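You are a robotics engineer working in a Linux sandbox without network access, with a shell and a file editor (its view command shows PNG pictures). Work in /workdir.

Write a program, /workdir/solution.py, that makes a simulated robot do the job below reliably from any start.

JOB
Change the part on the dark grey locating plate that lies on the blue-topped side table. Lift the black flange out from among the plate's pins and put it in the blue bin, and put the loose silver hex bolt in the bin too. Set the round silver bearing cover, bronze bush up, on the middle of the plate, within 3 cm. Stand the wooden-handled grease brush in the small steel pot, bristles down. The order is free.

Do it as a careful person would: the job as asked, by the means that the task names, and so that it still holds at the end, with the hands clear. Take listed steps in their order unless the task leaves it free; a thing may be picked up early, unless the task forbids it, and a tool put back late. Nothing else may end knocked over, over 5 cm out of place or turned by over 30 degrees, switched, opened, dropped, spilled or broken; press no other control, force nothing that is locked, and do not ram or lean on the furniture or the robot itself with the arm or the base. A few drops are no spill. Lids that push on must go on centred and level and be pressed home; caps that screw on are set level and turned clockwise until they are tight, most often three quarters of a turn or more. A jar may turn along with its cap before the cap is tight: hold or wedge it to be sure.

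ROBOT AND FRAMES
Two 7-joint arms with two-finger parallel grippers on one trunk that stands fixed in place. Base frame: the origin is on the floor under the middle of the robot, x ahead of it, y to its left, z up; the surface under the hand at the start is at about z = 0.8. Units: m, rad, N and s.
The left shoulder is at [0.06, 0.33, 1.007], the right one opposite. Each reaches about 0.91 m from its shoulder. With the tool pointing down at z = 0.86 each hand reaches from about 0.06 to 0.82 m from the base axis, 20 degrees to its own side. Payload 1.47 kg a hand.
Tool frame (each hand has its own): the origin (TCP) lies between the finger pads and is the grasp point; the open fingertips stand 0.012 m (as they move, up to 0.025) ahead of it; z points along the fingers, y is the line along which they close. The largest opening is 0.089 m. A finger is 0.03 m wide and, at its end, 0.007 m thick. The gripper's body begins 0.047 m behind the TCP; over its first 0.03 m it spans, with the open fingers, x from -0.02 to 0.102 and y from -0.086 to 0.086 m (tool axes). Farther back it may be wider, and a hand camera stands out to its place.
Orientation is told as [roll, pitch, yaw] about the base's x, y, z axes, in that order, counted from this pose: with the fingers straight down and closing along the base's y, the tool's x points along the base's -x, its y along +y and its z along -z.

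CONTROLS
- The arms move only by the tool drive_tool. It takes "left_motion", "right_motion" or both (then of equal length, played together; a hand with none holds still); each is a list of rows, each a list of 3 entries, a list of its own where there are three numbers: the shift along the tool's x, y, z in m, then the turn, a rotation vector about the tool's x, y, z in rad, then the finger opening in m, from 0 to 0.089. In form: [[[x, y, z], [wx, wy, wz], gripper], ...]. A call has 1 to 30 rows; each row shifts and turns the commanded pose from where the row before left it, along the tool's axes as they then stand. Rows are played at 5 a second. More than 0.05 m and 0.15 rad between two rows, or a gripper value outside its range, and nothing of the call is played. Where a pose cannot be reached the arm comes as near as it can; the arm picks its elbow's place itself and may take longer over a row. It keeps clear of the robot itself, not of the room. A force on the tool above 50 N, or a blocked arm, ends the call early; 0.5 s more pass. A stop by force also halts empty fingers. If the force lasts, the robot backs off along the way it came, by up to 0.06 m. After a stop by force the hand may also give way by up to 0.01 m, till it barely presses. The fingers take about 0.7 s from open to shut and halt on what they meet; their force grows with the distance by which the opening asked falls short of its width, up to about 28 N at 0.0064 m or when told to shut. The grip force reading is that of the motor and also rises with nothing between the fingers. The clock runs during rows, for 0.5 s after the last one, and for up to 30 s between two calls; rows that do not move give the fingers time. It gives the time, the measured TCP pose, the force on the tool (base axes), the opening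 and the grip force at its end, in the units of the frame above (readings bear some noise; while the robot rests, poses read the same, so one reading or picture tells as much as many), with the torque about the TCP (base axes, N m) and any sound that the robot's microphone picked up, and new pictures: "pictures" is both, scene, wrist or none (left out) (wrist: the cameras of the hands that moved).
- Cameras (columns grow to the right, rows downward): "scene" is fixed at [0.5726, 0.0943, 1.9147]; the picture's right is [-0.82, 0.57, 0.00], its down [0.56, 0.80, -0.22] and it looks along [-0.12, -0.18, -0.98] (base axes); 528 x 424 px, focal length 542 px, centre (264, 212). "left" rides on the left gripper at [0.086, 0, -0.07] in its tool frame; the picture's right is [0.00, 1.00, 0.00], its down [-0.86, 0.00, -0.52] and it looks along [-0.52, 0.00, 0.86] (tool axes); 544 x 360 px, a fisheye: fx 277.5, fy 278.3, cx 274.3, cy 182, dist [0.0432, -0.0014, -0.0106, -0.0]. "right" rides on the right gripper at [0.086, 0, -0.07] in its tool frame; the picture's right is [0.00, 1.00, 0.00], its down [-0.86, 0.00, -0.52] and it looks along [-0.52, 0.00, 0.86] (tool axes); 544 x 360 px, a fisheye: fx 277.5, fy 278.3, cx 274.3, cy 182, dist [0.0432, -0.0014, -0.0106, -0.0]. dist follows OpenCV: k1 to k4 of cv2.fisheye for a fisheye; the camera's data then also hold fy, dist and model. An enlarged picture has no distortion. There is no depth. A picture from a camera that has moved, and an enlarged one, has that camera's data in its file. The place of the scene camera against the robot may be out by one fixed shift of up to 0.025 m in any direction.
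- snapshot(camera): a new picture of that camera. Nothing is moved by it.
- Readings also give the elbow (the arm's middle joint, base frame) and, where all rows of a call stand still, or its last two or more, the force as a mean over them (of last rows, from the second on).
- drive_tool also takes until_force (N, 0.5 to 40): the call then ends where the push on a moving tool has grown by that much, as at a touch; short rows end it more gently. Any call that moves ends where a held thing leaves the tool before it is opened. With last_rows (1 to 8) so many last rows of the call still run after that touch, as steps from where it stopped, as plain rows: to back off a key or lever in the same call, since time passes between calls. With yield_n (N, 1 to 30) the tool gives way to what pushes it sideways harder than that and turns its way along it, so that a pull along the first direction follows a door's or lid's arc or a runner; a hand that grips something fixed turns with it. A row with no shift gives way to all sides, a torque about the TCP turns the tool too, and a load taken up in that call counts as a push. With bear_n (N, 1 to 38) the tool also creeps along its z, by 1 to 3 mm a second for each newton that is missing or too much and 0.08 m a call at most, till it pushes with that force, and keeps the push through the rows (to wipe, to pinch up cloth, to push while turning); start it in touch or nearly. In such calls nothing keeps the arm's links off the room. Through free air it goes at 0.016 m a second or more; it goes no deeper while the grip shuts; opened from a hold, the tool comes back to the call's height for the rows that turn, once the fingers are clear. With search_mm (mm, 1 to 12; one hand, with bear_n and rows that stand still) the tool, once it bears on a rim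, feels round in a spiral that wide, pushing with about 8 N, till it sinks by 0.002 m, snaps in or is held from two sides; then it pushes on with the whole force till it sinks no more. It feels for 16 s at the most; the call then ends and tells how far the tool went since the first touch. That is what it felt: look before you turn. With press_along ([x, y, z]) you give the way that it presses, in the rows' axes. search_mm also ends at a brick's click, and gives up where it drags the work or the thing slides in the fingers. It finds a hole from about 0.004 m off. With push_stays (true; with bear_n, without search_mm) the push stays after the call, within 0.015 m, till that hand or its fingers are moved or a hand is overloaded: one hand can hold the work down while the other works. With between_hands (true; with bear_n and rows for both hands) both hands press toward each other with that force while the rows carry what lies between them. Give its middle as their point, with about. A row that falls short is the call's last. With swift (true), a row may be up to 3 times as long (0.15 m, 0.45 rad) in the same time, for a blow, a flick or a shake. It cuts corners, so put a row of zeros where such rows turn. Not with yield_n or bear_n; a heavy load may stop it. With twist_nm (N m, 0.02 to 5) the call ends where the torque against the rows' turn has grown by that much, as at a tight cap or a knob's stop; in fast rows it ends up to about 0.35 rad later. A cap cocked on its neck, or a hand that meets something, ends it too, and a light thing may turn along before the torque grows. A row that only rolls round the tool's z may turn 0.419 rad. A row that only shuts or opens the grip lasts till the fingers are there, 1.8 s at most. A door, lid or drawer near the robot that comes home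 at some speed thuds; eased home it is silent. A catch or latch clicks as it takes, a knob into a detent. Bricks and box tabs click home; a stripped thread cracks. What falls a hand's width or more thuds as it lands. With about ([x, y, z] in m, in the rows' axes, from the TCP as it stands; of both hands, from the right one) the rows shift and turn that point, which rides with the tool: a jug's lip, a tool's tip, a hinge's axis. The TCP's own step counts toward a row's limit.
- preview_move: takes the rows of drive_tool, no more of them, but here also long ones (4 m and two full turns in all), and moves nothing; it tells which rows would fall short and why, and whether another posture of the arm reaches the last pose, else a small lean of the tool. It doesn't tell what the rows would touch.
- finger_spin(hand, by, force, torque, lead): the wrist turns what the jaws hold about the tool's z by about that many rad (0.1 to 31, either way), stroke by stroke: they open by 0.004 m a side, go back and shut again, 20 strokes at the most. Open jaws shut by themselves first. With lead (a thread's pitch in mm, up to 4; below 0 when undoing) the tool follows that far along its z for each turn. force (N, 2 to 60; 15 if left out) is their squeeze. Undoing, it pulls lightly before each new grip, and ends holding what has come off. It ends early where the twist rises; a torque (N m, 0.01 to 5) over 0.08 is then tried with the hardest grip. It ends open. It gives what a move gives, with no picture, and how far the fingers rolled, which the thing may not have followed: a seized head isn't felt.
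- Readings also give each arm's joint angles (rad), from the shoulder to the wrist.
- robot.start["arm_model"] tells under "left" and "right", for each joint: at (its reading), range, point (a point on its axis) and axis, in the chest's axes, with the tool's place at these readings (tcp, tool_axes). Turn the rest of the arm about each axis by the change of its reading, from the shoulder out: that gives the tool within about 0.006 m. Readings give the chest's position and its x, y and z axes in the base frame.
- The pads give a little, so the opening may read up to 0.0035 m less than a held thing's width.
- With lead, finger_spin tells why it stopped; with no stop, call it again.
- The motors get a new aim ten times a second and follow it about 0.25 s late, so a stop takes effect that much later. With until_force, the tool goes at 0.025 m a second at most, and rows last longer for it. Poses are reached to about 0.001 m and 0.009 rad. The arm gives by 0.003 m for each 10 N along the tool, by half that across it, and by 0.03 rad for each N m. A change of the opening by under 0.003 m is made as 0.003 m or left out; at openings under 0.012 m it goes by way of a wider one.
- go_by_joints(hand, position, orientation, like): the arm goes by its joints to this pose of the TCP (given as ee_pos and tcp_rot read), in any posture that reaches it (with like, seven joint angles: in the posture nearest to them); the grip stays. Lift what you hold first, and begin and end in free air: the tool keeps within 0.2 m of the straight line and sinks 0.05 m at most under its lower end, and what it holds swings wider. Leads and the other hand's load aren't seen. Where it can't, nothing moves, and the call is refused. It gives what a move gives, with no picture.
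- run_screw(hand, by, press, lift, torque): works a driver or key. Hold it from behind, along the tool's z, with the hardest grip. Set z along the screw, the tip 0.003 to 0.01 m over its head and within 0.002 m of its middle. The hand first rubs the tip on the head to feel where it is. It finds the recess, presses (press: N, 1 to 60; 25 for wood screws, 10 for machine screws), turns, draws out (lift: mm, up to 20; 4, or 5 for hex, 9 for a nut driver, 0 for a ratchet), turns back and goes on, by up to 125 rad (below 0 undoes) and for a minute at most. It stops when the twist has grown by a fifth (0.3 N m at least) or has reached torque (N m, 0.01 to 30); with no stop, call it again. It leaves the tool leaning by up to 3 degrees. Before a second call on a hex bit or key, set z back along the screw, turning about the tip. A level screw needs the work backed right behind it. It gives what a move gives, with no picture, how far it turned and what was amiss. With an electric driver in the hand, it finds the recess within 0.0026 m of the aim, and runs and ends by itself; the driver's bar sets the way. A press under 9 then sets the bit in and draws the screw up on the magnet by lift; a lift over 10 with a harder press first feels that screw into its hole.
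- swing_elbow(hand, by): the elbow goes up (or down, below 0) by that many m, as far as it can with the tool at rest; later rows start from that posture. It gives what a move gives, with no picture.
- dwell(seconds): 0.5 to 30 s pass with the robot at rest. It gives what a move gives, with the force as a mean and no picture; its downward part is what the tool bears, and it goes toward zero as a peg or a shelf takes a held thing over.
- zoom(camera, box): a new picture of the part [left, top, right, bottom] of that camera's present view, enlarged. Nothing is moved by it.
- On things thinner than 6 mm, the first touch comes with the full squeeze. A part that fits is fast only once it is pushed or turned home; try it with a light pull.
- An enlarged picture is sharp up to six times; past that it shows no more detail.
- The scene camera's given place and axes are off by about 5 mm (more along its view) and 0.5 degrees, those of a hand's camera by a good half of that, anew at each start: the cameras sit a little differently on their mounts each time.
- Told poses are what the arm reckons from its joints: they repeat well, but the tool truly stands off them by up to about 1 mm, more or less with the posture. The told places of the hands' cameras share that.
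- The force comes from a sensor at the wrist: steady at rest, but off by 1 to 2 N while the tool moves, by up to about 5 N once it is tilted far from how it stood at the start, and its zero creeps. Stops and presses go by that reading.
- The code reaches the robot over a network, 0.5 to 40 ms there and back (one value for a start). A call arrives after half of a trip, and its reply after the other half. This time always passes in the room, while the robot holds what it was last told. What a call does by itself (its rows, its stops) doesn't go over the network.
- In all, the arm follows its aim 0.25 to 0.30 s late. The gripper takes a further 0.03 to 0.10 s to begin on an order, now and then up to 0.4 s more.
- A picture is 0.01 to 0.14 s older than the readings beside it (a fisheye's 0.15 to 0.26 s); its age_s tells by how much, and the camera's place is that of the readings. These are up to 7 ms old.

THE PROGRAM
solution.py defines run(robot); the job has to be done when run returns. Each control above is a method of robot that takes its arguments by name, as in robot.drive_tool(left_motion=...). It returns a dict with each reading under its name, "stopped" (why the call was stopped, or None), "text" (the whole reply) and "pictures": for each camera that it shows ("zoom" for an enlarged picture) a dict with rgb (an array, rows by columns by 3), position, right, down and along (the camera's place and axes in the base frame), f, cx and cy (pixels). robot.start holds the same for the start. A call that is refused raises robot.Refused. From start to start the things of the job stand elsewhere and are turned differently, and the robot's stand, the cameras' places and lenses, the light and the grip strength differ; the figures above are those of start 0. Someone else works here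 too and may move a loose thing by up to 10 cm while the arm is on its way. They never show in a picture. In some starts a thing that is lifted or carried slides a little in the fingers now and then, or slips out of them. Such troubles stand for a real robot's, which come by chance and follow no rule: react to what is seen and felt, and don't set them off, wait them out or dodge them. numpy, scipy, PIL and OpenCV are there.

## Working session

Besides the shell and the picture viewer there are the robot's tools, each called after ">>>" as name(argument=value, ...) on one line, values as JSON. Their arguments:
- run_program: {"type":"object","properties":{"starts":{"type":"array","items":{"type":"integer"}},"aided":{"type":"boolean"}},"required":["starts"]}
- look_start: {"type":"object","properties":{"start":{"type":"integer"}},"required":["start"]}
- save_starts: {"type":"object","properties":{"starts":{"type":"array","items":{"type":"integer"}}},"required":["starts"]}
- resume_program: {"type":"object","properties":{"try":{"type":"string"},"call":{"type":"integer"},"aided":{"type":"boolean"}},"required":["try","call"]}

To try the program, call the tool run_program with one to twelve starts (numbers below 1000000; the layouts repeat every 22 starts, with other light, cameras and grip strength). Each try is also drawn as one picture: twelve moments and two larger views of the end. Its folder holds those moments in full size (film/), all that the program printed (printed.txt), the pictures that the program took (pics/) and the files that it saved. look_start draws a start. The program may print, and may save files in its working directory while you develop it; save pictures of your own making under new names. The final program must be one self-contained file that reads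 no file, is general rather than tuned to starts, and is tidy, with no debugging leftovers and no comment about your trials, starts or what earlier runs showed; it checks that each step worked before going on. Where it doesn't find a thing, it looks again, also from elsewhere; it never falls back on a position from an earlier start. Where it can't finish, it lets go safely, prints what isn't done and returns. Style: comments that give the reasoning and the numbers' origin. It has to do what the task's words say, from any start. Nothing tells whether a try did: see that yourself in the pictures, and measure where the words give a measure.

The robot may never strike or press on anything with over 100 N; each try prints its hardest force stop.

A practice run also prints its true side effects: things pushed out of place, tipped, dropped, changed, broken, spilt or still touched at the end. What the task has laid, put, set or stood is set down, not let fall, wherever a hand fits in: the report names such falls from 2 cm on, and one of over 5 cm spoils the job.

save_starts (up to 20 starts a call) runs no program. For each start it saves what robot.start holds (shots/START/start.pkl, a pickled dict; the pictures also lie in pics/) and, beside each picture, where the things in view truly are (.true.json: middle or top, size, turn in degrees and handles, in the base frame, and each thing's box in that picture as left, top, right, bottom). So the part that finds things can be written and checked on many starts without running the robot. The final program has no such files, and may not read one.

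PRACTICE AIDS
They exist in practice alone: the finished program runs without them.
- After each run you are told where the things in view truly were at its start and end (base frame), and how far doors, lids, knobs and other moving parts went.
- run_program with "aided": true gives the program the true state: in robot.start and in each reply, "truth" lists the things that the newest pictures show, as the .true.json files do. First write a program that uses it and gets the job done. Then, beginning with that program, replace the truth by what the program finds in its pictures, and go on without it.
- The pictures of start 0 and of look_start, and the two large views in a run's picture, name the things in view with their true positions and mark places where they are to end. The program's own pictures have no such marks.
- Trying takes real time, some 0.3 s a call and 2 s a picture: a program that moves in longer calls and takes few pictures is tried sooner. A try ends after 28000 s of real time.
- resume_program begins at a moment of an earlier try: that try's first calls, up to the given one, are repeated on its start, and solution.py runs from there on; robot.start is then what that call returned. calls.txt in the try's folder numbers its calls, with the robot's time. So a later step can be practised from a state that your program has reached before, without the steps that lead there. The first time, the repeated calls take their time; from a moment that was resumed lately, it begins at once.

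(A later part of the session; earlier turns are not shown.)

```bash
cd /workdir; cat src/a_shapes.py src/b_vision.py
```

```text
"""Change the part on the locating plate and tidy away the bolt and the brush.

Each thing is known by its shape only; where it is comes from the pictures.
Each transfer runs: find, plan grip and set-down together, look again from close
by, grip, check, carry, look again, lower until it touches, let go, check.
Units are m, rad and N, in the robot's base frame unless a comment says otherwise.
"""
from collections import namedtuple
from functools import lru_cache
from itertools import product

import cv2
import numpy as np
from scipy.spatial import cKDTree
from scipy.spatial.transform import Rotation, Slerp

# ---------------------------------------------------------------------------
# Shapes. Sizes were measured on close pictures of the parts and of the gripper.
# ---------------------------------------------------------------------------

UP = np.array([0.0, 0.0, 1.0])
TABLE_Z = 0.8                       # from the task
OPEN = 0.089                        # the gripper's largest opening

# Round things as outlines of (radius, height), standing the way they are to end.
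PROFILE = {
    'flange': [(0.0125, 0), (0.056, 0), (0.056, 0.012), (0.024, 0.012), (0.024, 0.055),
               (0.02, 0.065), (0.0125, 0.065)],
    'cover': [(0.0155, 0), (0.042, 0), (0.042, 0.008), (0.026, 0.008), (0.026, 0.03),
              (0.0155, 0.03), (0.0155, 0.044), (0.0105, 0.044)],
    'pot': [(0, 0), (0.0245, 0), (0.0255, 0.08), (0.0228, 0.08)],
    'brush': [(0, 0), (0.0108, 0), (0.012, 0.025), (0.011, 0.045), (0.0087, 0.155),
              (0.005, 0.165), (0, 0.165)],
    'bolt': [(0, 0), (0.009, 0), (0.009, 0.008), (0.005, 0.008), (0.005, 0.048), (0, 0.048)],
}
LYING = {'brush': 0.012, 'bolt': 0.008}     # these lie on their side, with the axis this high
LEVER = {'plate': 0.165, 'bin': 0.12, 'brush': 0.08, 'bolt': 0.024}        # half lengths of the oblong things
POT_FLOOR = 0.004
PLATE_HALF, PLATE_TOP = (0.125, 0.165), 0.014
PINS = [(0.055, -0.092), (-0.08, 0.054), (0.055, 0.074)]        # from the plate's middle
PIN_PROFILE = [(0.025, 0.014), (0.025, 0.034), (0.011, 0.05), (0.01, 0.078), (0.004, 0.092), (0, 0.092)]
# The bin's x runs from its low front wall to its back wall, which has a ledge inside.
# Over the front wall the side walls turn inward by as much as that ledge.
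BIN_HALF, BIN_FOOT = (0.1175, 0.0735), (0.114, 0.07)
BIN_TOP, BIN_LIP, BIN_FLOOR, BIN_WALL, BIN_LEDGE = 0.125, 0.063, 0.003, 0.003, 0.011


class Frame(namedtuple('Frame', 'p R')):
    """A place and the axes there (the columns of R)."""

    def apply(self, points):
        return np.asarray(points) @ self.R.T + self.p

    def inverse(self):
        return Frame(-self.R.T @ self.p, self.R.T)

    def __matmul__(self, other):
        return Frame(self.apply(other.p), self.R @ other.R)

    @property
    def axis(self):
        return self.R[:, 2]


class Pose(namedtuple('Pose', 'p heading tilt')):
    """A tool pose with the fingers closing along a level line.

    heading is the compass direction of the camera's side of the tool; a positive tilt
    swings the fingers from straight down toward it, which raises the camera.
    """

    @property
    def frame(self):
        return Frame(self.p, turn('z', self.heading) @ turn('y', -self.tilt) @ np.diag([1.0, -1.0, -1.0]))

    def at_height(self, z):
        return self._replace(p=np.array([self.p[0], self.p[1], z]))

    def raised(self, by):
        return self._replace(p=self.p + by * UP)


STILL = Frame(np.zeros(3), np.eye(3))


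def turn(axis, angle):
    return Rotation.from_euler(axis, angle).as_matrix()


def wrap(angle):
    return (angle + np.pi) % (2 * np.pi) - np.pi


def unit(v):
    return v / (np.linalg.norm(v, axis=-1, keepdims=True) + 1e-12)


def bearing(v):
    return np.arctan2(v[..., 1], v[..., 0])


def level(angle):
    """The level unit vector at this bearing."""
    return np.stack([np.cos(angle), np.sin(angle), np.zeros_like(angle)], -1)


def apart(a, b):
    """The distance between two places as seen from above."""
    return float(np.hypot(a[0] - b[0], a[1] - b[1]))


def spaced(a, b, step):
    """Points from a to b, at most step apart."""
    return np.linspace(a, b, int(np.ceil(np.linalg.norm(np.subtract(b, a)) / step)) + 1)


def revolve(profile, step):
    """Points on the surface of a round thing."""
    rings = [r * level(np.linspace(0, 2 * np.pi, int(2 * np.pi * r / step) + 2)) + z * UP
             for a, b in zip(profile, profile[1:]) for r, z in spaced(a, b, step)]
    return np.vstack(rings)


def block(low, high, step):
    """Points on the faces of a box."""
    grid = np.stack(np.meshgrid(*[spaced(a, b, step) for a, b in zip(low, high)]), -1).reshape(-1, 3)
    return grid[(np.isclose(grid, low) | np.isclose(grid, high)).any(1)]


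@lru_cache(None)
def solid_parts(name, step):
    """A thing's surface as point sets, each about convex, without the faces that others stand on."""
    if name == 'plate':
        return [revolve(PIN_PROFILE, step) + [x, y, 0] for x, y in PINS]
    if name == 'bin':
        x, y = BIN_HALF
        return [block((-x, y - BIN_WALL, 0), (x, y, BIN_TOP), step),
                block((-x, -y, 0), (x, BIN_WALL - y, BIN_TOP), step),
                block((x - BIN_LEDGE, -y, 0), (x, y, BIN_TOP), step),
                block((-x, -y, 0), (2 * BIN_WALL - x, y, BIN_LIP), step),
                block((-x, y - BIN_LEDGE, 0), (BIN_WALL - x, y, BIN_TOP), step),
                block((-x, -y, 0), (BIN_WALL - x, BIN_LEDGE - y, BIN_TOP), step)]
    profile = PROFILE[name]
    return [revolve(pair, step) for pair in zip(profile, profile[1:])]


def middle(name, thing):
    return thing.apply([0, 0, PROFILE[name][-1][1] / 2]) if name in PROFILE else thing.p


def yaw_of(name, thing):
    """Which way a thing points; 0 for one that is round from above."""
    return bearing(thing.axis) if name in LYING else 0.0 if name in PROFILE else bearing(thing.R[:, 0])


def shifted_by(name, before, after):
    """How far a thing's outer parts have moved."""
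    return (apart(middle(name, before), middle(name, after))
            + LEVER.get(name, 0) * abs(wrap(yaw_of(name, after) - yaw_of(name, before))))


def ground_at(things, places):
    """The height of what one would stand on at these places: table, plate or the bin's floor."""
    places = np.asarray(places)[..., :2]
    ground = np.full(places.shape[:-1], TABLE_Z)
    for name, half, z in (('plate', PLATE_HALF, PLATE_TOP), ('bin', BIN_HALF, BIN_FLOOR)):
        if name in things:
            over = (np.abs((places - things[name].p[:2]) @ things[name].R[:2, :2]) < half).all(-1)
            ground = np.where(over, TABLE_Z + z, ground)
    return ground


def supports(name, things):
    """Plate and bin stand on the table; the others may also rest on or in those two."""
    return things if name in PROFILE else {}


def by_opening(opening, values):
    """The finger linkage was measured at these four openings."""
    return float(np.interp(opening, [0.02, 0.045, 0.06, OPEN], values))


def finger_reach(opening):
    """How far the fingertips stand ahead of the TCP."""
    return by_opening(opening, [0.025, 0.0235, 0.021, 0.012])


@lru_cache(100)
def hand_parts(opening, step):
    """The gripper's surface in the tool frame, as convex point sets."""
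    parts = [block((-0.022, -0.051, -0.08), (0.03, 0.051, -0.047), step),           # palm, thickening backward
             block((-0.03, -0.05, -0.11), (0.034, 0.05, -0.08), step),
             block((-0.038, -0.047, -0.15), (0.038, 0.047, -0.11), step),
             revolve([(0.04, -0.27), (0.04, -0.15)], step),                         # wrist
             block((-0.057, -0.016, -0.119), (-0.03, 0.016, -0.083), step),         # box on the back
             block([-0.013] * 3, [0.013] * 3, step) @ turn('y', -0.54).T + [0.091, 0, -0.083],   # camera
             spaced((0.035, 0, -0.12), (0.08, 0, -0.09), step)]                     # its stalk
    tip, half = finger_reach(opening), opening / 2
    # The outer link runs from the finger's root out to a knuckle and back into the palm.
    knuckle = (0, by_opening(opening, [0.061, 0.072, 0.0775, 0.086]),
               by_opening(opening, [-0.044, -0.051, -0.056, -0.069]))
    link = np.vstack([spaced((0, half + 0.016, tip - 0.042), knuckle, step),
                      spaced(knuckle, (0, 0.05, knuckle[2] - 0.022), step), [(0, half, tip - 0.05)]])
    finger = [block((-0.015, half, tip - 0.05), (0.015, half + 0.007, tip), step),
              block((-0.012, half, tip - 0.05), (0.012, half + 0.014, tip - 0.011), step),
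              np.vstack([link + [x, 0, 0] for x in spaced(-0.007, 0.007, step)])]
    return parts + finger + [part * [1, -1, 1] for part in finger]



# ---------------------------------------------------------------------------
# Seeing. Each thing has marks: places on or beside it where a picture should show an edge
# or a colour. Its pose is the one whose marks, projected into the picture, fit best.
# ---------------------------------------------------------------------------

BLUE, GREY, WARM, DARK, EDGE = range(5)     # kinds of mark
WORK_MIDDLE, WORK_REACH = np.array([0.6, 0, TABLE_Z]), 0.45     # the square ahead that the arms can work in
DIRECTIONS = 8                              # edges are told apart by direction in this many steps
STEEP = np.sin(np.radians(35))              # seen flatter than this, a thing has the room behind it instead of the table

Marks = namedtuple('Marks', 'points tangents kinds weights')
# fit is about 0.1 by chance and 1 for a perfect match; seen is the share of the marks in view.
Match = namedtuple('Match', 'frame fit seen')


def ramp(x, zero, one):
    return np.clip((x - zero) / (one - zero), 0, 1)


def log_colours(picture, floor=8):
    """In logarithms, light and colour cast are mere offsets. The floor calms the grain in the dark."""
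    return np.log(cv2.GaussianBlur(picture['rgb'].astype(np.float32), (0, 0), 0.7) + floor)


def table_colour(picture):
    """The table top's colour as this camera renders it."""
    view = View(picture, 0)
    ahead = block((0.3, -0.2, TABLE_Z), (0.9, 0.25, TABLE_Z), 0.005)
    logs = log_colours(picture)[view.pixels(view.project(ahead[view.shows(ahead)]))]
    logs = logs[logs[:, 1] > np.log(60)]
    blueness = logs[:, 2] - logs[:, 0]
    # Straight ahead of the robot, about a third is greyer than the top (plate, arms) and a seventh is bluer (bin).
    guess = np.percentile(blueness, 57)
    for _ in range(3):
        top = np.abs(blueness - guess) < 0.06
        guess = np.median(blueness[top])
    return np.median(logs[top], axis=0)


class View:
    """A picture, with a map for each kind of mark that tells from 0 to 255 how well a pixel suits it."""

    def __init__(self, picture, table, robot_parts=(), error=STILL):
        self.picture = picture
        axes = np.array([picture[key] for key in ('right', 'down', 'along')]).T
        self.camera = Frame(np.array(picture['position']), axes) @ error
        logs = log_colours(picture) - table
        # Against the table top the bin is 0.2 to 0.8 bluer; steel is 0.2 less blue, wood and bronze 0.55 or more.
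        blueness = logs[..., 2] - logs[..., 0]
        warm = ramp(blueness, -0.36, -0.48)
        colours = [ramp(blueness, 0.1, 0.25), ramp(blueness, -0.06, -0.15) - warm, warm, ramp(logs[..., 1], -0.2, -0.9)]
        self.maps = [(255 * m).astype(np.uint8) for m in colours + self._edges()]
        self.covered = np.pad(np.zeros(np.subtract(blueness.shape, 4), np.uint8), 2, constant_values=1)
        self.cover(robot_parts)

    def cover(self, parts):
        """Mark what these convex parts hide."""
        self.softened = {}
        for part in parts:
            ahead = part[(part - self.camera.p) @ self.camera.axis > 0.005]
            if len(ahead):
                outline = cv2.convexHull(self.project(ahead).astype(np.int32))
                cv2.fillConvexPoly(self.covered, outline, 1)
                cv2.polylines(self.covered, [outline], True, 1, 5)

    def _edges(self):
        logs = log_colours(self.picture, 25)
        dx, dy = cv2.Sobel(logs, -1, 1, 0), cv2.Sobel(logs, -1, 0, 1)
        # With doubled angles an edge counts alike whichever of its sides is the brighter one.
        doubled, power = ((dy - 1j * dx) ** 2).sum(2), (dx ** 2 + dy ** 2).sum(2) + 1e-9
        strength = np.sqrt(power)
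        # Any edge well above the grain comes near 1 along its crest.
        crest = strength / (cv2.dilate(strength, np.ones((5, 5))) + 3 * np.median(strength))
        return [crest * np.clip((doubled * np.complex64(np.exp(-2j * np.pi * k / DIRECTIONS))).real / power, 0, 1) ** 2
                for k in range(DIRECTIONS)]

    def project(self, points):
        lens = self.picture
        x, y, z = np.moveaxis((points - self.camera.p) @ self.camera.R, -1, 0)
        if lens.get('model') == 'fisheye':
            aside = np.hypot(x, y) + 1e-9
            angle = np.minimum(np.arctan2(aside, z), 1.5)
            scale = angle * np.polyval([*lens['dist'][::-1], 1], angle ** 2) / aside
        else:
            scale = 1 / np.maximum(z, 1e-3)
        return np.stack([lens['cx'] + lens['f'] * scale * x, lens['cy'] + lens.get('fy', lens['f']) * scale * y], -1)

    def soften(self, slack, place):
        """The maps, widened so that a mark near this place still scores when it is off by slack."""
        n = int(round(min(12, slack * self.picture['f'] / np.linalg.norm(place - self.camera.p))))
        if n not in self.softened:
            disc = cv2.getStructuringElement(cv2.MORPH_ELLIPSE, (2 * n + 1, 2 * n + 1))
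            maps = np.array([cv2.GaussianBlur(cv2.dilate(m, disc) if kind >= EDGE else m, (0, 0), 0.4 + 0.5 * n)
                             for kind, m in enumerate(self.maps)])
            # What the robot hides, or lies outside the picture, speaks neither for nor against a pose.
            maps[:EDGE, self.covered > 0], maps[EDGE:, self.covered > 0] = 128, 50
            self.softened[n] = maps
        return self.softened[n]

    def pixels(self, places):
        rows, columns = self.covered.shape
        return np.clip(places[..., 1], 0, rows - 1).astype(int), np.clip(places[..., 0], 0, columns - 1).astype(int)

    def shows(self, points):
        return self.covered[self.pixels(self.project(points))] == 0

    def read(self, maps, points, tangents, kinds):
        places = self.project(points)
        direction = np.round(bearing(self.project(points + 1e-4 * tangents) - places) * DIRECTIONS / np.pi).astype(int)
        return maps[(kinds + (kinds == EDGE) * (direction % DIRECTIONS), *self.pixels(places))] / np.float32(255)


def ring(radius, z, x=0.0, y=0.0):
    angles = np.linspace(0, 2 * np.pi, 32, endpoint=False)
    return radius * level(angles) + [x, y, z], level(angles + np.pi / 2)


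def lines(*paths, step=0.005):
    """Points and tangents along paths of straight pieces."""
    pieces = [spaced(a, b, step) for path in paths for a, b in zip(path, path[1:])]
< truncated lines 331-346 >
... not be, so that a plain surface scores nothing."""
    if name == 'plate':
        pins = [group for x, y in PINS for group in (
            (DARK, 1, ring(0.016, 0.0445, x, y)), (DARK, -1, ring(0.036, 0.034, x, y)), (EDGE, 0.5, ring(0.025, 0.034, x, y)))]
        return pins + [(EDGE, 4, rectangle(PLATE_HALF, 0, PLATE_TOP)),
                       (GREY, 2, rectangle(PLATE_HALF, -0.01, PLATE_TOP)), (GREY, -2, rectangle(PLATE_HALF, 0.012, 0.007))]
    if name == 'bin':
        (x, y), top, lip = BIN_HALF, BIN_TOP, BIN_LIP

        def rim(x, y, top, lip):
            return lines([(-x, y, lip), (-x, y, top), (x, y, top), (x, -y, top), (-x, -y, top), (-x, -y, lip), (-x, y, lip)], step=0.01)

        return [(EDGE, 5, rim(x, y, top, lip)), (EDGE, 2, rectangle(BIN_FOOT, 0, 0)), (EDGE, 1, rectangle(BIN_FOOT, -0.002, BIN_FLOOR)),
                (EDGE, 1, lines([(x - BIN_LEDGE, side * (y - BIN_LEDGE), top - BIN_LEDGE) for side in (1, -1)])),
                (BLUE, 3, rim(x - 0.003, y - 0.003, top, lip)), (BLUE, 1, rectangle(BIN_FOOT, -0.015, BIN_FLOOR)),
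                (BLUE, -3, rim(x + 0.008, y + 0.008, top, lip)), (BLUE, -3, rectangle(BIN_FOOT, 0.012, 0))]
    if name == 'flange':
        return [(EDGE, 2, ring(0.0125, 0.065)), (EDGE, 2, ring(0.02, 0.065)), (EDGE, 3, ring(0.056, 0.012)),
                (DARK, 2, ring(0.008, 0.065)), (DARK, -2, ring(0.016, 0.065)), (WARM, -3, ring(0.014, 0.065))]
    if name == 'cover':
        return [(EDGE, 3, ring(0.042, 0.008)), (EDGE, 1.5, ring(0.0155, 0.044)), (EDGE, 1.5, ring(0.0105, 0.044)),
                (WARM, 3, ring(0.013, 0.044)), (WARM, -3, ring(0.034, 0.008))]
    if name == 'pot':
        # Its outside mirrors the table, which leaves the rim and, from above, the grey inside to go by.
        rim, sides = [(EDGE, 3, ring(0.0255, 0.08)), (EDGE, 3, ring(0.0228, 0.08))], flanks(PROFILE[name][1:3], eye)
        if unit(eye - 0.08 * UP)[2] < STEEP:
            return rim + [(EDGE, 6, sides)]
        return rim + [(EDGE, 1, sides), (GREY, 2, ring(0.019, 0.08)), (GREY, -2, ring(0.032, 0.08))]
    if name == 'brush':
        profile = PROFILE[name]
        return [(EDGE, 3, flanks(profile[1:-1], eye)), *[(EDGE, 1, ring(r, z)) for r, z in profile[1:4]],
                (WARM, 1.5, flanks(profile[1:3], eye, 0.4)), (WARM, -1.5, flanks(profile[2:4], eye, 0.4)),    # steel ferrule
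                (WARM, 3, flanks(profile[3:6], eye, 0.4)), (WARM, -3, flanks([(0, -0.008), (0.018, 0), (0.015, 0.165), (0, 0.173)], eye))]
    # The bolt lies with its x up and its tip 3 mm down. It looks grey only where it mirrors the ceiling:
    # on the head's top, and on the shank in a band half way between its top and the side that faces the eye.
    def band(path, step):
        path = np.array(path) @ turn('z', bearing(eye) / 2).T
        return lines(path - np.outer(path[:, 2] / 0.048, [0.003, 0, 0]), step=step)

    head = [(0.008, y, z) for y, z in ((-0.0046, 0.008), (-0.0046, 0), (0.0046, 0), (0.0046, 0.008))]
    shank = [(0.003, y, z) for y, z in ((-0.004, 0.01), (-0.004, 0.048), (0.004, 0.048), (0.004, 0.01))]
    around = [(0.005, y, z) for y, z in ((0.009, 0.012), (0.009, 0.054), (-0.009, 0.054), (-0.009, 0.012))]
    behind = [(0.005, y, z) for y, z in ((0.013, 0.008), (0.008, -0.007), (-0.008, -0.007), (-0.013, 0.008))]
    return [(EDGE, 2, lines(head, step=0.002)), (EDGE, 3, band(shank, 0.003)),
            (GREY, 1.5, lines([(0.008, -0.004, 0.004), (0.008, 0.004, 0.004)], step=0.001)),
            (GREY, 3, band([(0.005, 0, 0.01), (0.005, 0, 0.047)], 0.002)),
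            (GREY, -3, band(around, 0.003)), (GREY, -2, lines(behind, step=0.003))]


def inside(name, points, grow):
    """Which points, in the thing's frame, lie within it once it is grown by that much."""
    x, y, z = np.moveaxis(points, -1, 0)

    def within(profile, radius):
        radii, heights = np.array(profile).T
        widest = np.maximum if grow > 0 else np.minimum
        return radius < widest(*[np.interp(z + dz, heights, radii, -1, -1) for dz in (grow, -grow)]) + grow

    if name in PROFILE:
        return within(PROFILE[name], np.hypot(x, y))
    half = PLATE_HALF if name == 'plate' else BIN_HALF
    out = np.maximum(np.abs(x) - half[0], np.abs(y) - half[1])
    if name == 'plate':
        nearest_pin = np.min([np.hypot(x - px, y - py) for px, py in PINS], axis=0)
        return (out < grow) & (z < PLATE_TOP - 0.001) | within(PIN_PROFILE, nearest_pin)
    out = out + (BIN_HALF[0] - BIN_FOOT[0]) * (1 - z / BIN_TOP)
    top = np.where((x < 0) & (np.abs(y) < half[1] - BIN_LEDGE - grow), BIN_LIP, BIN_TOP)
    return (out < grow) & (out > -BIN_WALL - abs(grow)) & (z < top + grow)


def in_the_way(name, points, eye, grow, stretch=(0.003, 0.25)):
    """Whether the thing lies on this stretch of the line from each point to the eye, all in its frame."""
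    steps = np.arange(*stretch, 0.003)[:, None, None]
    return inside(name, points + steps * unit(eye - points), grow).any(0)


def hidden_by(others, points, eye):
    hidden = np.zeros(len(points), bool)
    for name, frame in others.items():
        hidden |= in_the_way(name, frame.inverse().apply(points), frame.inverse().apply(eye), 0.003)
    return hidden


def gather(groups):
    return Marks(*map(np.concatenate, zip(*[
        (points, tangents, np.full(len(points), kind), np.full(len(points), weight / len(points)))
        for kind, weight, (points, tangents) in groups])))


def marks_of(name, eye):
    """The marks that the thing itself leaves in sight of the eye, weighted so that a perfect match scores 1."""
    marks = gather(mark_groups(name, eye))
    # A mark beside the thing is also of no use with the thing behind it.
    backed = ~inside(name, marks.points, 0.002) & (marks.weights < 0) & in_the_way(name, marks.points, eye, 0.001, (-0.15, 0))
    keep = ~backed & (~in_the_way(name, marks.points, eye, -0.0007) | (name == 'bolt'))     # the bolt's marks face the eye
    marks = Marks(*[field[keep] for field in marks])
    return marks._replace(weights=marks.weights / max(marks.weights.clip(0).sum(), 1e-9))


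def resting(name, place, yaw, things):
    """The thing as it stands or lies at this place on the table, on the plate or in the bin."""
    place = np.array([place[0], place[1], ground_at(things, place)])
    if name in LYING:
        return Frame(place + LYING[name] * UP - PROFILE[name][-1][1] / 2 * level(yaw), turn('z', yaw + np.pi) @ turn('y', -np.pi / 2))
    return Frame(place, turn('z', yaw))


def sweep(view, name, centre, reach, others):
    """The likeliest resting poses on a grid round the centre, by the marks that show from above."""
    step, turns = {'plate': (0.008, 72), 'bin': (0.006, 72), 'brush': (0.004, 72), 'bolt': (0.002, 36)}.get(name, (0.002, 1))
    model = resting(name, (0, 0), 0.0, {})
    marks = marks_of(name, model.inverse().apply([0, 0, 100]))
    points, tangents = model.apply(marks.points) - TABLE_Z * UP, marks.tangents @ model.R.T
    n, pad = int(reach / step), int(np.hypot(*points[:, :2].T).max() / step) + 1
    grid = np.moveaxis(np.mgrid[-n - pad:n + pad + 1, -n - pad:n + pad + 1], 0, -1) * step + centre[:2]
    grid = np.dstack([grid, ground_at(supports(name, others), grid)])
    maps = view.soften(0.8 * step, grid[n + pad, n + pad])

    # With the picture redrawn from above at a mark's height, moving the thing is a mere shift.
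    @lru_cache(None)
    def from_above(height, kind, direction):
        return view.read(maps, grid + height * step * UP, level(direction * np.pi / DIRECTIONS), kind)

    best, best_yaw = np.full((2 * n + 1,) * 2, -1, np.float32), np.zeros((2 * n + 1,) * 2)
    for yaw in np.linspace(0, 2 * np.pi, turns, endpoint=False):
        cells = np.round(points @ turn('z', yaw).T / step).astype(int) + [pad, pad, 0]
        directions = np.round((bearing(tangents) + yaw) * DIRECTIONS / np.pi) % DIRECTIONS * (marks.kinds == EDGE)
        score = sum(np.float32(weight) * from_above(height, kind, direction)[i:i + 2 * n + 1, j:j + 2 * n + 1]
                    for (i, j, height), kind, direction, weight in zip(cells, marks.kinds, directions, marks.weights))
        best_yaw[score > best] = yaw
        best = np.maximum(best, score)
    peaks = np.argwhere(best == cv2.dilate(best, np.ones((9, 9))))
    peaks = peaks[np.argsort(-best[tuple(peaks.T)])[:150]]
    places = grid[tuple((peaks + pad).T)]
    clear = ~hidden_by(others, places + points[:, 2].max() * UP, view.camera.p)
    return [(place, best_yaw[i, j]) for place, (i, j) in zip(places[clear], peaks[clear])]


def align(view, marks, pivot, shifts, turns):
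    """The small motion that makes the marks fit best, and their score then. shifts and turns (about
    the pivot) are vectors that say in which ways, and by about how much, they may be off. Each round
    tries a cloud of motions and draws the next cloud round the best fifth, on ever sharper maps."""
    moves = np.array([[*shift, 0, 0, 0] for shift in shifts] + [[0, 0, 0, *spin] for spin in turns])

    def scores(amounts, slack):
        twists = amounts @ moves
        spins = Rotation.from_rotvec(-twists[:, 3:]).as_matrix()
        points = (marks.points - pivot) @ spins + pivot + twists[:, None, :3]
        return view.read(view.soften(slack, pivot), points, marks.tangents @ spins, marks.kinds) @ marks.weights

    mean, spread, random = np.zeros(len(moves)), np.eye(len(moves)), np.random.default_rng(0)
    for slack in np.geomspace(np.linalg.norm(shifts[0]) / 2, 0.0003, 4 + len(moves)):
        amounts = random.multivariate_normal(mean, spread, 40 * len(moves))
        # A slight pull toward the first guess settles what the picture leaves open.
        order = np.argsort(0.002 * (amounts ** 2).sum(1) - scores(amounts, slack))
        best = amounts[order[:len(order) // 5]]
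        mean, spread = best.mean(0), (best - mean).T @ (best - mean) / len(best) + 0.05 * spread
    twist = mean @ moves
    spin = Rotation.from_rotvec(twist[3:]).as_matrix()
    return Frame(pivot + twist[:3] - spin @ pivot, spin), float(scores(mean[None], 0.0008)[0])


def refine(view, name, frame, shifts, turns, others):
    """The best match near a pose, by those marks that nothing hides."""
    marks = marks_of(name, frame.inverse().apply(view.camera.p))
    marks = marks._replace(points=frame.apply(marks.points), tangents=marks.tangents @ frame.R.T)
    clear = ~hidden_by(others, marks.points, view.camera.p) & view.shows(marks.points)
    marks = Marks(*[field[clear] for field in marks])
    for colour in range(EDGE):              # with part of the marks hidden, a plain surface must still score nothing
        wanted, unwanted = [(marks.kinds == colour) & (sign * marks.weights > 0) for sign in (1, -1)]
        marks.weights[wanted] *= min(1, -marks.weights[unwanted].sum() / (marks.weights[wanted].sum() + 1e-9))
    seen = marks.weights.clip(0).sum()
    if seen < 0.1:
        return Match(frame, 0.0, seen)
    motion, score = align(view, marks, middle(name, frame), shifts, turns)
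    return Match(motion @ frame, score / seen, seen)


def refine_resting(view, name, frame, others, off=0.004):
    """The best match among poses that slide and turn on the ground."""
    slides = off * np.eye(3)[:2]
    match = refine(view, name, frame, slides, [off / LEVER[name] * UP] if name in LEVER else [], others)
    if name not in ('flange', 'cover') or match.seen < 0.7:
        return match
    # After a fall these two may lean on something. The picture leaves their distance open; the ground settles it.
    leaning = refine(view, name, match.frame, 0.006 * np.eye(3), 0.15 * np.eye(3)[:2], others)
    if leaning.fit < match.fit + 0.06:
        return match
    rim, sight = leaning.frame.apply(ring(*PROFILE[name][1])[0]), view.camera.p - middle(name, leaning.frame)
    lift = (ground_at(others, rim) - rim[:, 2]).max()
    return leaning._replace(frame=Frame(leaning.frame.p + lift * sight / sight[2], leaning.frame.R))


def search(view, name, centre, reach, others):
    """The best match within reach of the centre."""
    ends = (0, np.pi) if name in ('bin', 'bolt') else (0,)          # from above, their two ends look much alike
    matches = [refine_resting(view, name, resting(name, place, yaw + end, supports(name, others)), others)
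               for place, yaw in sweep(view, name, centre, reach, others)[:5] for end in ends]
    if not matches:
        return Match(None, 0.0, 0.0)
    best = max(matches, key=lambda match: match.fit * np.sqrt(match.seen))
    return refine_resting(view, name, best.frame, others, 0.002)


def camera_error(view, outline, guess, about):
    """The motion, in the camera's own frame, from its told place to its true one. It is found
    from where an outline shows whose place is known; guess is about where it seems to be moved."""
    motion = guess
    for off in (0.005, 0.002, 0.001):
        marks = gather([(EDGE, 1, (motion.apply(outline[0]), outline[1]))])
        shifts = off * view.camera.R.T * [[1], [1], [2]]            # the task says: more along its view
        motion = align(view, marks, marks.points.mean(0), shifts, [0.005 * about])[0] @ motion
    return view.camera.inverse() @ motion.inverse() @ view.camera


def finger_outline(tool):
    """The edges of the fully open fingers that their camera sees against the room."""
    pad = [(-0.014, 0.0448, -0.023), (-0.014, 0.0448, 0.01), (0.012, 0.0448, 0.01)]
    back = [(0.013, 0.0474, 0.0118), (0.013, 0.0537, 0.0118), (0.013, 0.0547, -0.026)]
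    link = [(0.013, 0.063, -0.039), (0.013, 0.0706, -0.047)]
    return lines(*[tool.apply(np.multiply(path, [1, side, 1])) for path in (pad, back, link) for side in (1, -1)], step=0.001)


def edges_of(things, eye):
    """The edges that these things show to the eye, as points and tangents."""
    points, tangents = [], []
    for name, frame in things.items():
        marks = marks_of(name, frame.inverse().apply(eye))
        points.append(frame.apply(marks.points[marks.kinds == EDGE]))
        tangents.append(marks.tangents[marks.kinds == EDGE] @ frame.R.T)
    return np.vstack(points), np.vstack(tangents)


def table_outline(view):
    """The convex outline of the largest patch of the table's colour at the table's height."""
    grid = np.moveaxis(np.mgrid[0.1:1.2:0.004, -0.6:0.6:0.004], 0, -1)
    points = np.dstack([grid, np.full(grid.shape[:2], TABLE_Z)])
    maps = view.soften(0.002, WORK_MIDDLE)
    blue, grey, warm, dark = [view.read(maps, points, UP, kind) for kind in (BLUE, GREY, WARM, DARK)]
    bare = cv2.morphologyEx(((blue + grey + warm < 0.5) & (dark < 0.4)).astype(np.uint8), cv2.MORPH_OPEN, np.ones((5, 5)))
    _, labels, sizes, _ = cv2.connectedComponentsWithStats(bare)
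    return cv2.convexHull(grid[labels == 1 + np.argmax(sizes[1:, cv2.CC_STAT_AREA])].astype(np.float32))


def depth_within(outline, place):
    """How far inside a convex outline a place lies; below 0 outside."""
    return cv2.pointPolygonTest(outline, (float(place[0]), float(place[1])), True)
```

```bash
cd /workdir; sed -n 115,142p src/b_vision.py; cat src/c_plan.py src/d_arms.py
```

```text
    angles = np.linspace(0, 2 * np.pi, 32, endpoint=False)
    return radius * level(angles) + [x, y, z], level(angles + np.pi / 2)


def lines(*paths, step=0.005):
    """Points and tangents along paths of straight pieces."""
    pieces = [spaced(a, b, step) for path in paths for a, b in zip(path, path[1:])]
    return np.vstack([(p[1:] + p[:-1]) / 2 for p in pieces]), np.vstack([unit(p[1:] - p[:-1]) for p in pieces])


def rectangle(half, grow, z):
    x, y = np.add(half, grow)
    return lines([(x, y, z), (-x, y, z), (-x, -y, z), (x, -y, z), (x, y, z)], step=0.015)


def flanks(profile, eye, angle=np.pi / 2):
    """Two lines along a round thing, this far round from the side that faces the eye."""
    return lines(*[[r * level(bearing(eye) + side) + z * UP for r, z in profile] for side in (angle, -angle)])


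def mark_groups(name, eye):
    """(kind, weight, points and tangents) in the thing's frame. Each colour also has marks of
    opposite weight where it must not be, so that a plain surface scores nothing."""
    if name == 'plate':
        pins = [group for x, y in PINS for group in (
            (DARK, 1, ring(0.016, 0.0445, x, y)), (DARK, -1, ring(0.036, 0.034, x, y)), (EDGE, 0.5, ring(0.025, 0.034, x, y)))]
        return pins + [(EDGE, 4, rectangle(PLATE_HALF, 0, PLATE_TOP)),
                       (GREY, 2, rectangle(PLATE_HALF, -0.01, PLATE_TOP)), (GREY, -2, rectangle(PLATE_HALF, 0.012, 0.007))]
# ---------------------------------------------------------------------------
# Planning: which grips and set-downs are in reach, and how much room each leaves.
# ---------------------------------------------------------------------------

HANDS = ('right', 'left')
# From the arm model: the wrist joint lies 0.247 behind the TCP and 0.076 beside the tool's
# axis; upper arm and forearm together span 0.649, of which a bent elbow may use 0.635.
WRIST_BACK, WRIST_ASIDE, ARM_SPAN = 0.247, 0.076, 0.635
NEAREST_WRIST = 0.23                # closer to the shoulder's column the arm folds onto itself
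NEAREST_OTHER = 0.18                # closer to the other shoulder's column the arms meet
MOST_SPIN = 2.5                     # the last joint ends at 3.05; the rest is for the elbow's swing
MOST_TILT = 1.4                     # nearer to level than this, the forearm comes down among the things
CRUISE_Z = TABLE_Z + BIN_TOP + 0.02         # hand and load cross the table above this
MARGINS = (0.002, 0.004, 0.006, 0.008, 0.01, 0.014, 0.02)
HEADINGS = np.radians(np.arange(-180, 180, 10))

# A family of grips in which the thing sits alike in the hand. width is the thing's width
# between the pads, enter the opening to come in with and leave the one to let go with.
Grip = namedtuple('Grip', 'tilt places headings liking width enter leave')
Option = namedtuple('Option', 'score room hand pose')


class HeightMap:
    """The top of everything on the table. The hand comes and goes straight up and down,
    so a pose that lies above this map can also be reached without touching anything."""

    CELL, CORNER, SIZE = 0.002, np.array([-0.1, -0.7]), (650, 700)

    def __init__(self, things):
        ground = ground_at(things, np.moveaxis(np.indices(self.SIZE) + 0.5, 0, -1) * self.CELL + self.CORNER).astype(np.float32)
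        tops = np.zeros(self.SIZE, np.float32)
        for name, frame in things.items():
            x, y, z = frame.apply(np.vstack(solid_parts(name, 0.0013))).T
            np.maximum.at(tops.ravel(), self._cells(x, y), z.astype(np.float32))
        self.grown = []
        for margin in MARGINS:
            n = round(margin / self.CELL)
            disc = (np.hypot(*np.mgrid[-n:n + 1, -n:n + 1]) <= n + 0.01).astype(np.uint8)
            # Things are meant to touch the ground, so it gets no margin upward.
            self.grown.append(np.maximum(cv2.dilate(ground, disc) - 0.002,
                                         cv2.dilate(tops, disc) + margin).ravel())

    def _cells(self, x, y):
        i = np.clip(((x - self.CORNER[0]) / self.CELL).astype(int), 0, self.SIZE[0] - 1)
        j = np.clip(((y - self.CORNER[1]) / self.CELL).astype(int), 0, self.SIZE[1] - 1)
        return i * self.SIZE[1] + j

    def room(self, points, tilt, places, headings):
        """The largest margin that these tool points keep in each pose; 0 where they would touch."""
        points = Pose(np.zeros(3), 0.0, tilt).frame.apply(points)
        points = points[points[:, 2] + places[:, 2].min() < self.grown[-1].max()]
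        points = points[np.argsort(points[:, 2])]
        underside = np.unique(np.round(points[:, :2] / 0.003), axis=0, return_index=True)[1]
        x, y, z = points[underside].T
        room = np.zeros(len(places))
        for batch in np.array_split(np.arange(len(places)), len(places) // 300 + 1):
            c, s, p = np.cos(headings[batch, None]), np.sin(headings[batch, None]), places[batch]
            cells, heights = self._cells(p[:, :1] + c * x - s * y, p[:, 1:2] + s * x + c * y), p[:, 2:] + z
            for margin, grown in zip(MARGINS, self.grown):
                free = (heights > grown[cells]).all(1)
                batch, cells, heights = batch[free], cells[free], heights[free]
                room[batch] = margin
        return room


def strain(shoulder, tilt, places, headings):
    """About 0 for an easy pose, 1 at the edge of what the arm can do, infinite beyond."""
    along = np.sin(tilt) * level(headings) - np.cos(tilt) * UP
    back = places - WRIST_BACK * along - shoulder
    out = level(bearing(back))
    aside = unit(out - (out * along).sum(-1, keepdims=True) * along)
    span = np.linalg.norm(back - WRIST_ASIDE * aside + (CRUISE_Z - TABLE_Z) * UP, axis=-1)      # longest on the way in
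    worst = np.maximum.reduce([np.full(len(places), 1 + (abs(tilt) - MOST_TILT) / 0.2),
                               (np.abs(wrap(headings - bearing(back))) / MOST_SPIN) ** 3,
                               1 + (span - ARM_SPAN) / 0.04,
                               1 + (NEAREST_WRIST - np.hypot(back[:, 0], back[:, 1])) / 0.08,
                               1 + (NEAREST_OTHER - np.hypot(back[:, 0], back[:, 1] + 2 * shoulder[1])) / 0.08,
                               1 + (np.abs(back[:, 1] + shoulder[1]) - WORK_REACH) / 0.04])
    return np.where(worst <= 1, worst, np.inf)


def rank(shoulders, heights, points, tilt, places, headings, liking):
    """The usable poses as options, best first. Scores count in metres of room."""
    strains = {hand: strain(shoulder, tilt, places, headings) for hand, shoulder in shoulders.items()}
    usable = np.flatnonzero(np.isfinite(np.min(list(strains.values()), axis=0)))
    if not len(usable):
        return []
    room = heights.room(points, tilt, places[usable], headings[usable])
    liking = np.broadcast_to(liking, len(places))
    # The square root makes the first millimetres of room count most.
    options = [Option(np.sqrt(r * MARGINS[-1]) + liking[i] - 0.003 * s[i], r, hand, Pose(places[i], headings[i], tilt))
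               for hand, s in strains.items() for i, r in zip(usable, room) if r > 0 and np.isfinite(s[i])]
    return sorted(options, key=lambda option: -option.score)


def lowest_fingertip(width, tilt):
    """How far under the TCP the lower corner of a 0.03 wide finger lies."""
    return finger_reach(width) * np.cos(tilt) + 0.015 * abs(np.sin(tilt))


def low_grip(spot, ground, heading, tilt, liking, width, enter, leave):
    """A grip on something that lies, with the fingertips 1.5 mm over the ground."""
    # Tilted fingers reach down with one corner only, so that corner goes toward the spot.
    corner = finger_reach(width) * np.sin(tilt) - 0.015 * np.cos(tilt) * np.clip(tilt / 0.7, -1, 1)
    place = spot - corner * level(heading)
    place[2] = ground + 0.0015 + lowest_fingertip(width, tilt)
    return Grip(tilt, place[None], np.array([heading]), liking, width, enter, leave)


def grips(name, thing, things):
    """The ways to take hold of a thing."""
    ground, along = float(ground_at(things, middle(name, thing))), bearing(thing.axis)
    in_bin = ground == TABLE_Z + BIN_FLOOR
    raised = 0.04 * np.hypot(*thing.axis[:2])           # a leaning disc is this much higher under an open finger
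    if name == 'flange':
        # The firmest grip takes the whole hub, with the fingertips 3 mm over the disc.
        for tilt in np.radians([10, 20, 27, 34, 42, 50]):
            hub = thing.apply([0, 0, 0.015 + raised + lowest_fingertip(0.048, tilt)])
            yield Grip(tilt, hub - 0.005 * np.sin(tilt) * level(HEADINGS), HEADINGS, 0.004 - 0.004 * tilt, 0.048, 0.072, 0.062)
        # For the bin the pads take only the hub's upper 25 mm. That, and the TCP standing 6 mm past the
        # hub's axis, keeps palm and camera off the walls; the knuckles can spare 3.5 mm a side to open.
        places = thing.apply([0, 0, max(0.054, 0.042 + raised)]) + 0.006 * level(HEADINGS)
        for tilt in np.radians([8, 14, 20, 27]):
            yield Grip(tilt, places, HEADINGS, -0.004 * tilt, 0.048, 0.058 if in_bin else 0.072, 0.055)
    elif name == 'cover':
        # By the boss, with the fingertips 3 mm over the disc; the bush slides, so it is left alone.
        for tilt in np.radians([10, 20, 28, 35, 42]):
            boss = thing.apply([0, 0, 0.011 + raised + lowest_fingertip(0.052, tilt)])
            yield Grip(tilt, np.tile(boss, (len(HEADINGS), 1)), HEADINGS, -0.004 * tilt, 0.052, 0.076, 0.066)
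    elif name == 'brush':
        # Leaning toward the bristles shares the quarter turn that stands the brush up between grip
        # and set-down. 0.11 from the bristles' end, the fingers stay over the 0.08 high pot.
        for station, tilt in product((0.11, 0.125), np.radians([20, 30, 40, 50])):
            liking = -0.2 * (station - 0.11) - 0.005 * abs(tilt - 0.7)
            yield low_grip(thing.apply([0, 0, station]), ground, along + np.pi, tilt, liking, 0.02, 0.042, 0.06)
        # Out of a tight place any grip on the handle will do, to lay it down elsewhere.
        for station, side, tilt in product((0.062, 0.09, 0.145), (0, np.pi), np.radians([-20, 0, 40])):
            yield low_grip(thing.apply([0, 0, station]), ground, along + side, tilt, -0.01, 0.02, 0.042, 0.06)
    else:
        shank = thing.apply([0, 0, 0.029])
        for side, tilt in product((0, np.pi), np.radians([-30, -20, -10, -5, 0, 15, 30, 45])):
            # Across the shank. Askew, the fingers open wider and swing the bolt into line as they close.
            for skew in np.radians([-45, -30, -15, 0, 15, 30, 45]):
                for enter in (0.038, 0.024):
                    yield low_grip(shank, ground, along + side + skew, tilt,
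                                   0.3 * (enter - 0.038) - 0.008 * abs(tilt) - 0.012 * abs(skew),
                                   0.01, round(enter + 0.03 * abs(skew), 3), 0.021)
            # End to end, for a bolt that lies close along a wall; its flat ends square it up from 12 degrees off.
            # Upright pads are wide enough to take it 6 mm off their middle.
            for skew, aside in product(np.radians([-12, 0, 12]), (-0.006, 0, 0.006) if abs(tilt) < 0.2 else (0,)):
                yield low_grip(thing.apply([0, aside, 0.024]), ground, along + side + skew + np.pi / 2, tilt,
                               -0.006 - 0.006 * abs(tilt) - 0.012 * abs(skew) - 0.2 * abs(aside), 0.048, 0.068, 0.058)


def as_gripped(name, tool, thing):
    """The thing in the tool's frame once the fingers have closed: they centre it and swing it into line."""
    in_hand = tool.inverse() @ thing
    swing = np.eye(3)
    if abs(in_hand.axis[1]) < 0.9:          # else it is held end to end
        swing = Rotation.align_vectors(in_hand.axis * [1, 0, 1], in_hand.axis)[0].as_matrix()
    centre = middle(name, in_hand)
    return Frame(centre * [1, 0, 1] - swing @ centre, swing) @ in_hand


def free_spots(name, things, table):
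    """Places on the table to put a thing down between two grips, and the liking for each."""
    grid = np.mgrid[0.3:0.75:0.015, -0.35:0.35:0.015].reshape(2, -1).T
    radius = LEVER.get(name, max(r for r, _ in PROFILE[name]))
    depth = np.array([depth_within(table, p) for p in grid])
    solids = np.vstack([thing.apply(np.vstack(solid_parts(other, 0.01))) for other, thing in things.items()])
    gap = cKDTree(solids[:, :2]).query(grid)[0]
    flat = ground_at(things, grid[:, None] + (radius + 0.02) * level(HEADINGS)[:, :2]).max(1) == TABLE_Z
    # Open fingers need up to 0.1 around them, a thing that falls may bounce as far, and both arms reach well near (0.45, 0).
    liking = 0.2 * np.minimum(gap, 0.1) + 0.1 * np.minimum(depth, 0.12) - 0.02 * np.hypot(grid[:, 0] - 0.45, grid[:, 1]) - 0.032
    best = [i for i in np.argsort(-liking) if flat[i] and depth[i] > radius + 0.02][:25]
    return np.c_[grid[best], np.full(len(best), TABLE_Z)], liking[best]


def goal_spots(name, things):
    """Where a thing may end, and the liking for each spot."""
    if name == 'cover':
        return things['plate'].apply([[0, 0, PLATE_TOP]]), np.zeros(1)
    if name == 'brush':
        return things['pot'].apply([[0, 0, POT_FLOOR]]), np.zeros(1)
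    # The flange goes toward one end, best the back, which leaves the bolt a place on the floor at the other.
    along = [-0.038, -0.03, 0.022, 0.03, 0.038] if name == 'flange' else np.linspace(-0.084, 0.084, 25)
    x, y = [g.ravel() for g in np.meshgrid(along, np.linspace(-1, 1, 5) * (0.006 if name == 'flange' else 0.016))]
    liking = 0.04 * x if name == 'flange' else -0.01 * x
    return things['bin'].apply(np.c_[x, y, np.full(len(x), BIN_FLOOR)]), liking - 0.1 * np.abs(y)


def set_downs(shoulders, heights, name, in_hand, grip, spots, liking):
    """Options for setting the held thing down on one of the spots. liking has a row for each spot."""
    into_pot = name == 'brush' and (spots[:, 2] > TABLE_Z).any()
    upright = np.arctan2(in_hand.axis[0], -in_hand.axis[2])
    # What lay is laid down as it lay. What stood is turned back upright after a slide, but by 0.2 at most:
    # beyond that it hangs loosely, would only swing back, and rights itself as it lands.
    tilt = upright if into_pot else grip.tilt if name in LYING else np.clip(upright, grip.tilt - 0.2, grip.tilt + 0.2)
    load = in_hand.apply(np.vstack(solid_parts(name, 0.003)))
    tilted = Pose(np.zeros(3), 0.0, tilt).frame
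    foot = tilted.apply(middle(name, in_hand))
    foot[2] = tilted.apply(load)[:, 2].min()
    offsets = foot[0] * level(HEADINGS) + foot[1] * level(HEADINGS + np.pi / 2) + foot[2] * UP
    points = hand_parts(grip.leave, 0.004) + ([] if into_pot else [load])
    if name == 'brush' and not into_pot:        # bristles away from the robot suit the next grip
        liking = liking - 0.008 * np.sign(in_hand.axis[0]) * np.cos(HEADINGS)
    return rank(shoulders, heights, np.vstack(points), tilt, (spots[:, None] - offsets).reshape(-1, 3),
                np.tile(HEADINGS, len(spots)), np.broadcast_to(liking, (len(spots), len(HEADINGS))).ravel())

# ---------------------------------------------------------------------------
# Moving the arms.
# ---------------------------------------------------------------------------

# Parked arms point this far to their side, where they hide nothing of the table. Beside the table the hand
# keeps within this radius of the shoulder: the gearbox on the bench there begins at 0.6, and the camera adds 0.11.
PARK_BEARING, PARK_RADIUS, PARK_Z = 1.15, 0.43, 1.12


class Setback(Exception):
    """A step did not work out; the job looks around again and makes a new plan."""


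class Arms:
    """Turns poses into drive_tool rows and keeps the newest readings."""

    def __init__(self, robot):
        self.robot, self.readings = robot, robot.start
        chest = Frame(np.array(robot.start['chest position']), np.array(robot.start['chest axes']).T)
        self.shoulders = {hand: chest.apply(robot.start['arm_model'][hand]['point'][1]) for hand in HANDS}
        self.opening = {hand: OPEN for hand in HANDS}

    def frame(self, hand):
        axes = turn('xyz', self.readings[hand + '_tcp_rot']) @ np.diag([-1.0, 1.0, -1.0])
        return Frame(np.array(self.readings[hand + '_ee_pos']), axes)

    def pose(self, hand):
        p, axes = self.frame(hand)
        return Pose(p, bearing(axes[:, 1]) + np.pi / 2, np.arctan2(axes[2, 0], -axes[2, 2]))

    def width(self, hand):
        return self.readings[hand + '_width']

    def force(self, hand):
        return np.array(self.readings[hand + '_force'])

    def parts(self, hand):
        """Hand and arm as convex point sets."""
        tool, elbow = self.frame(hand), np.array(self.readings[hand + '_elbow'])
        wrist, ball = tool.apply([0, 0, -WRIST_BACK]), 0.09 * unit(block([-1] * 3, [1] * 3, 1))
        return ([tool.apply(part) for part in hand_parts(round(self.width(hand), 3), 0.01)]
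                + [np.vstack([elbow + ball, end + ball]) for end in (wrist, self.shoulders[hand])])

    def parking(self, hand):
        heading = np.copysign(PARK_BEARING, self.shoulders[hand][1])
        return Pose(self.shoulders[hand] + PARK_RADIUS * level(heading), heading, 0.0).at_height(PARK_Z)

    def is_parked(self, hand):
        return apart(self.pose(hand).p, self.parking(hand).p) < 0.03

    def park(self, hand):
        """Swing aside from a pose that is clear of everything."""
        parking = self.parking(hand)
        for _ in range(3):
            if self.is_parked(hand):
                return
            self.follow(hand, self.arc(hand, self.pose(hand), parking))
            # With the upper arm upright, joints 1 and 3 can wind up against each other. Going by
            # joints unwinds them; it swings wide, so it is done only once the hand is there.
            if self.is_parked(hand):
                self.readings = self.robot.go_by_joints(
                    hand=hand, position=parking.p.tolist(), orientation=[0, 0, float(wrap(parking.heading + np.pi))],
                    like=[-PARK_BEARING, 0, 0, np.pi / 2, 0, np.pi / 2, 0])

    def arc(self, hand, start, end):
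        """Poses that swing the hand round the shoulder, which stays in reach and
        never takes the last joint through the gap in its range."""
        shoulder = self.shoulders[hand]

        def wrist(pose):
            return pose.p - WRIST_BACK * pose.frame.axis

        def polar(pose):
            to_wrist = bearing(wrist(pose) - shoulder)
            return [apart(pose.p, shoulder), apart(wrist(pose), shoulder), bearing(pose.p - shoulder),
                    to_wrist + wrap(pose.heading - to_wrist), pose.tilt, pose.p[2]]

        poses = []
        for radius, wrist_radius, angle, heading, tilt, z in np.linspace(polar(start), polar(end), 10)[1:-1]:
            pose = Pose(shoulder + radius * level(angle), heading, tilt).at_height(z)
            limit = PARK_RADIUS + 1.5 * max(0, 0.1 - angle * np.sign(shoulder[1]))
            excess = max(0, radius - limit, apart(wrist(pose), shoulder) - np.clip(wrist_radius, PARK_RADIUS, limit))
            poses.append(pose._replace(p=pose.p - excess * level(angle)))
        return poses + [end]

    def _rows(self, hand, frames):
        steps = [a.inverse() @ b for a, b in zip(frames, frames[1:])]
        return [[step.p.tolist(), Rotation.from_matrix(step.R).as_rotvec().tolist(), self.opening[hand]]
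                for step in steps]

    def can_follow(self, hand, poses):
        rows = self._rows(hand, [self.frame(hand)] + [pose.frame for pose in poses])
        reply = self.robot.preview_move(**{hand + '_motion': rows})
        return 'would fall short' not in reply['text']

    def follow(self, hand, poses, stride=0.04, **guard):
        """Go through the poses, stride per row at most. Gives the reason if the robot stopped early."""
        frames = [self.frame(hand)] + [pose.frame for pose in poses]
        # A row may turn 0.15 rad; turning slows along with the stride.
        costs = [max(np.linalg.norm(shift) / stride, np.linalg.norm(spin) / min(0.14, 4 * stride), 1e-6)
                 for shift, spin, _ in self._rows(hand, frames)]
        marks = np.r_[0, np.cumsum(costs)]
        # Short rows at both ends start and stop a load gently.
        count = int(np.ceil(marks[-1])) + (2 if marks[-1] > 0.5 else 0)
        ramp = np.minimum(np.minimum(np.arange(1, count + 1), np.arange(count, 0, -1)), 3)
        times = np.minimum(np.r_[0, np.cumsum(ramp)] / ramp.sum() * marks[-1], marks[-1])
        places = np.stack([np.interp(times, marks, c) for c in np.array([f.p for f in frames]).T], -1)
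        axes = Slerp(marks, Rotation.from_matrix([f.R for f in frames]))(times).as_matrix()
        # The last row stands still, so that the next picture shows the hand at rest.
        frames = [Frame(*pair) for pair in zip(places, axes)] + frames[-1:]
        for first in range(0, len(frames) - 1, 30):
            leg = frames[first:first + 31]
            self.readings = self.robot.drive_tool(**{hand + '_motion': self._rows(hand, leg)}, **guard)
            if self.readings['stopped']:
                return self.readings['stopped']
            # Taking up the flange's 12 N bends the arm by 4 mm; more than twice that is a miss.
            shift, spin, _ = self._rows(hand, [self.frame(hand), leg[-1]])[0]
            if np.linalg.norm(shift) > 0.009 or np.linalg.norm(spin) > 0.08:
                return 'the pose was not reached'
        return None

    def go(self, hand, poses, **how):
        stopped = self.follow(hand, poses, **how)
        if stopped:
            raise Setback(stopped)

    def set_fingers(self, hand, opening):
        self.opening[hand] = opening
        self.readings = self.robot.drive_tool(**{hand + '_motion': [[[0, 0, 0], [0, 0, 0], opening]] * 3})
```

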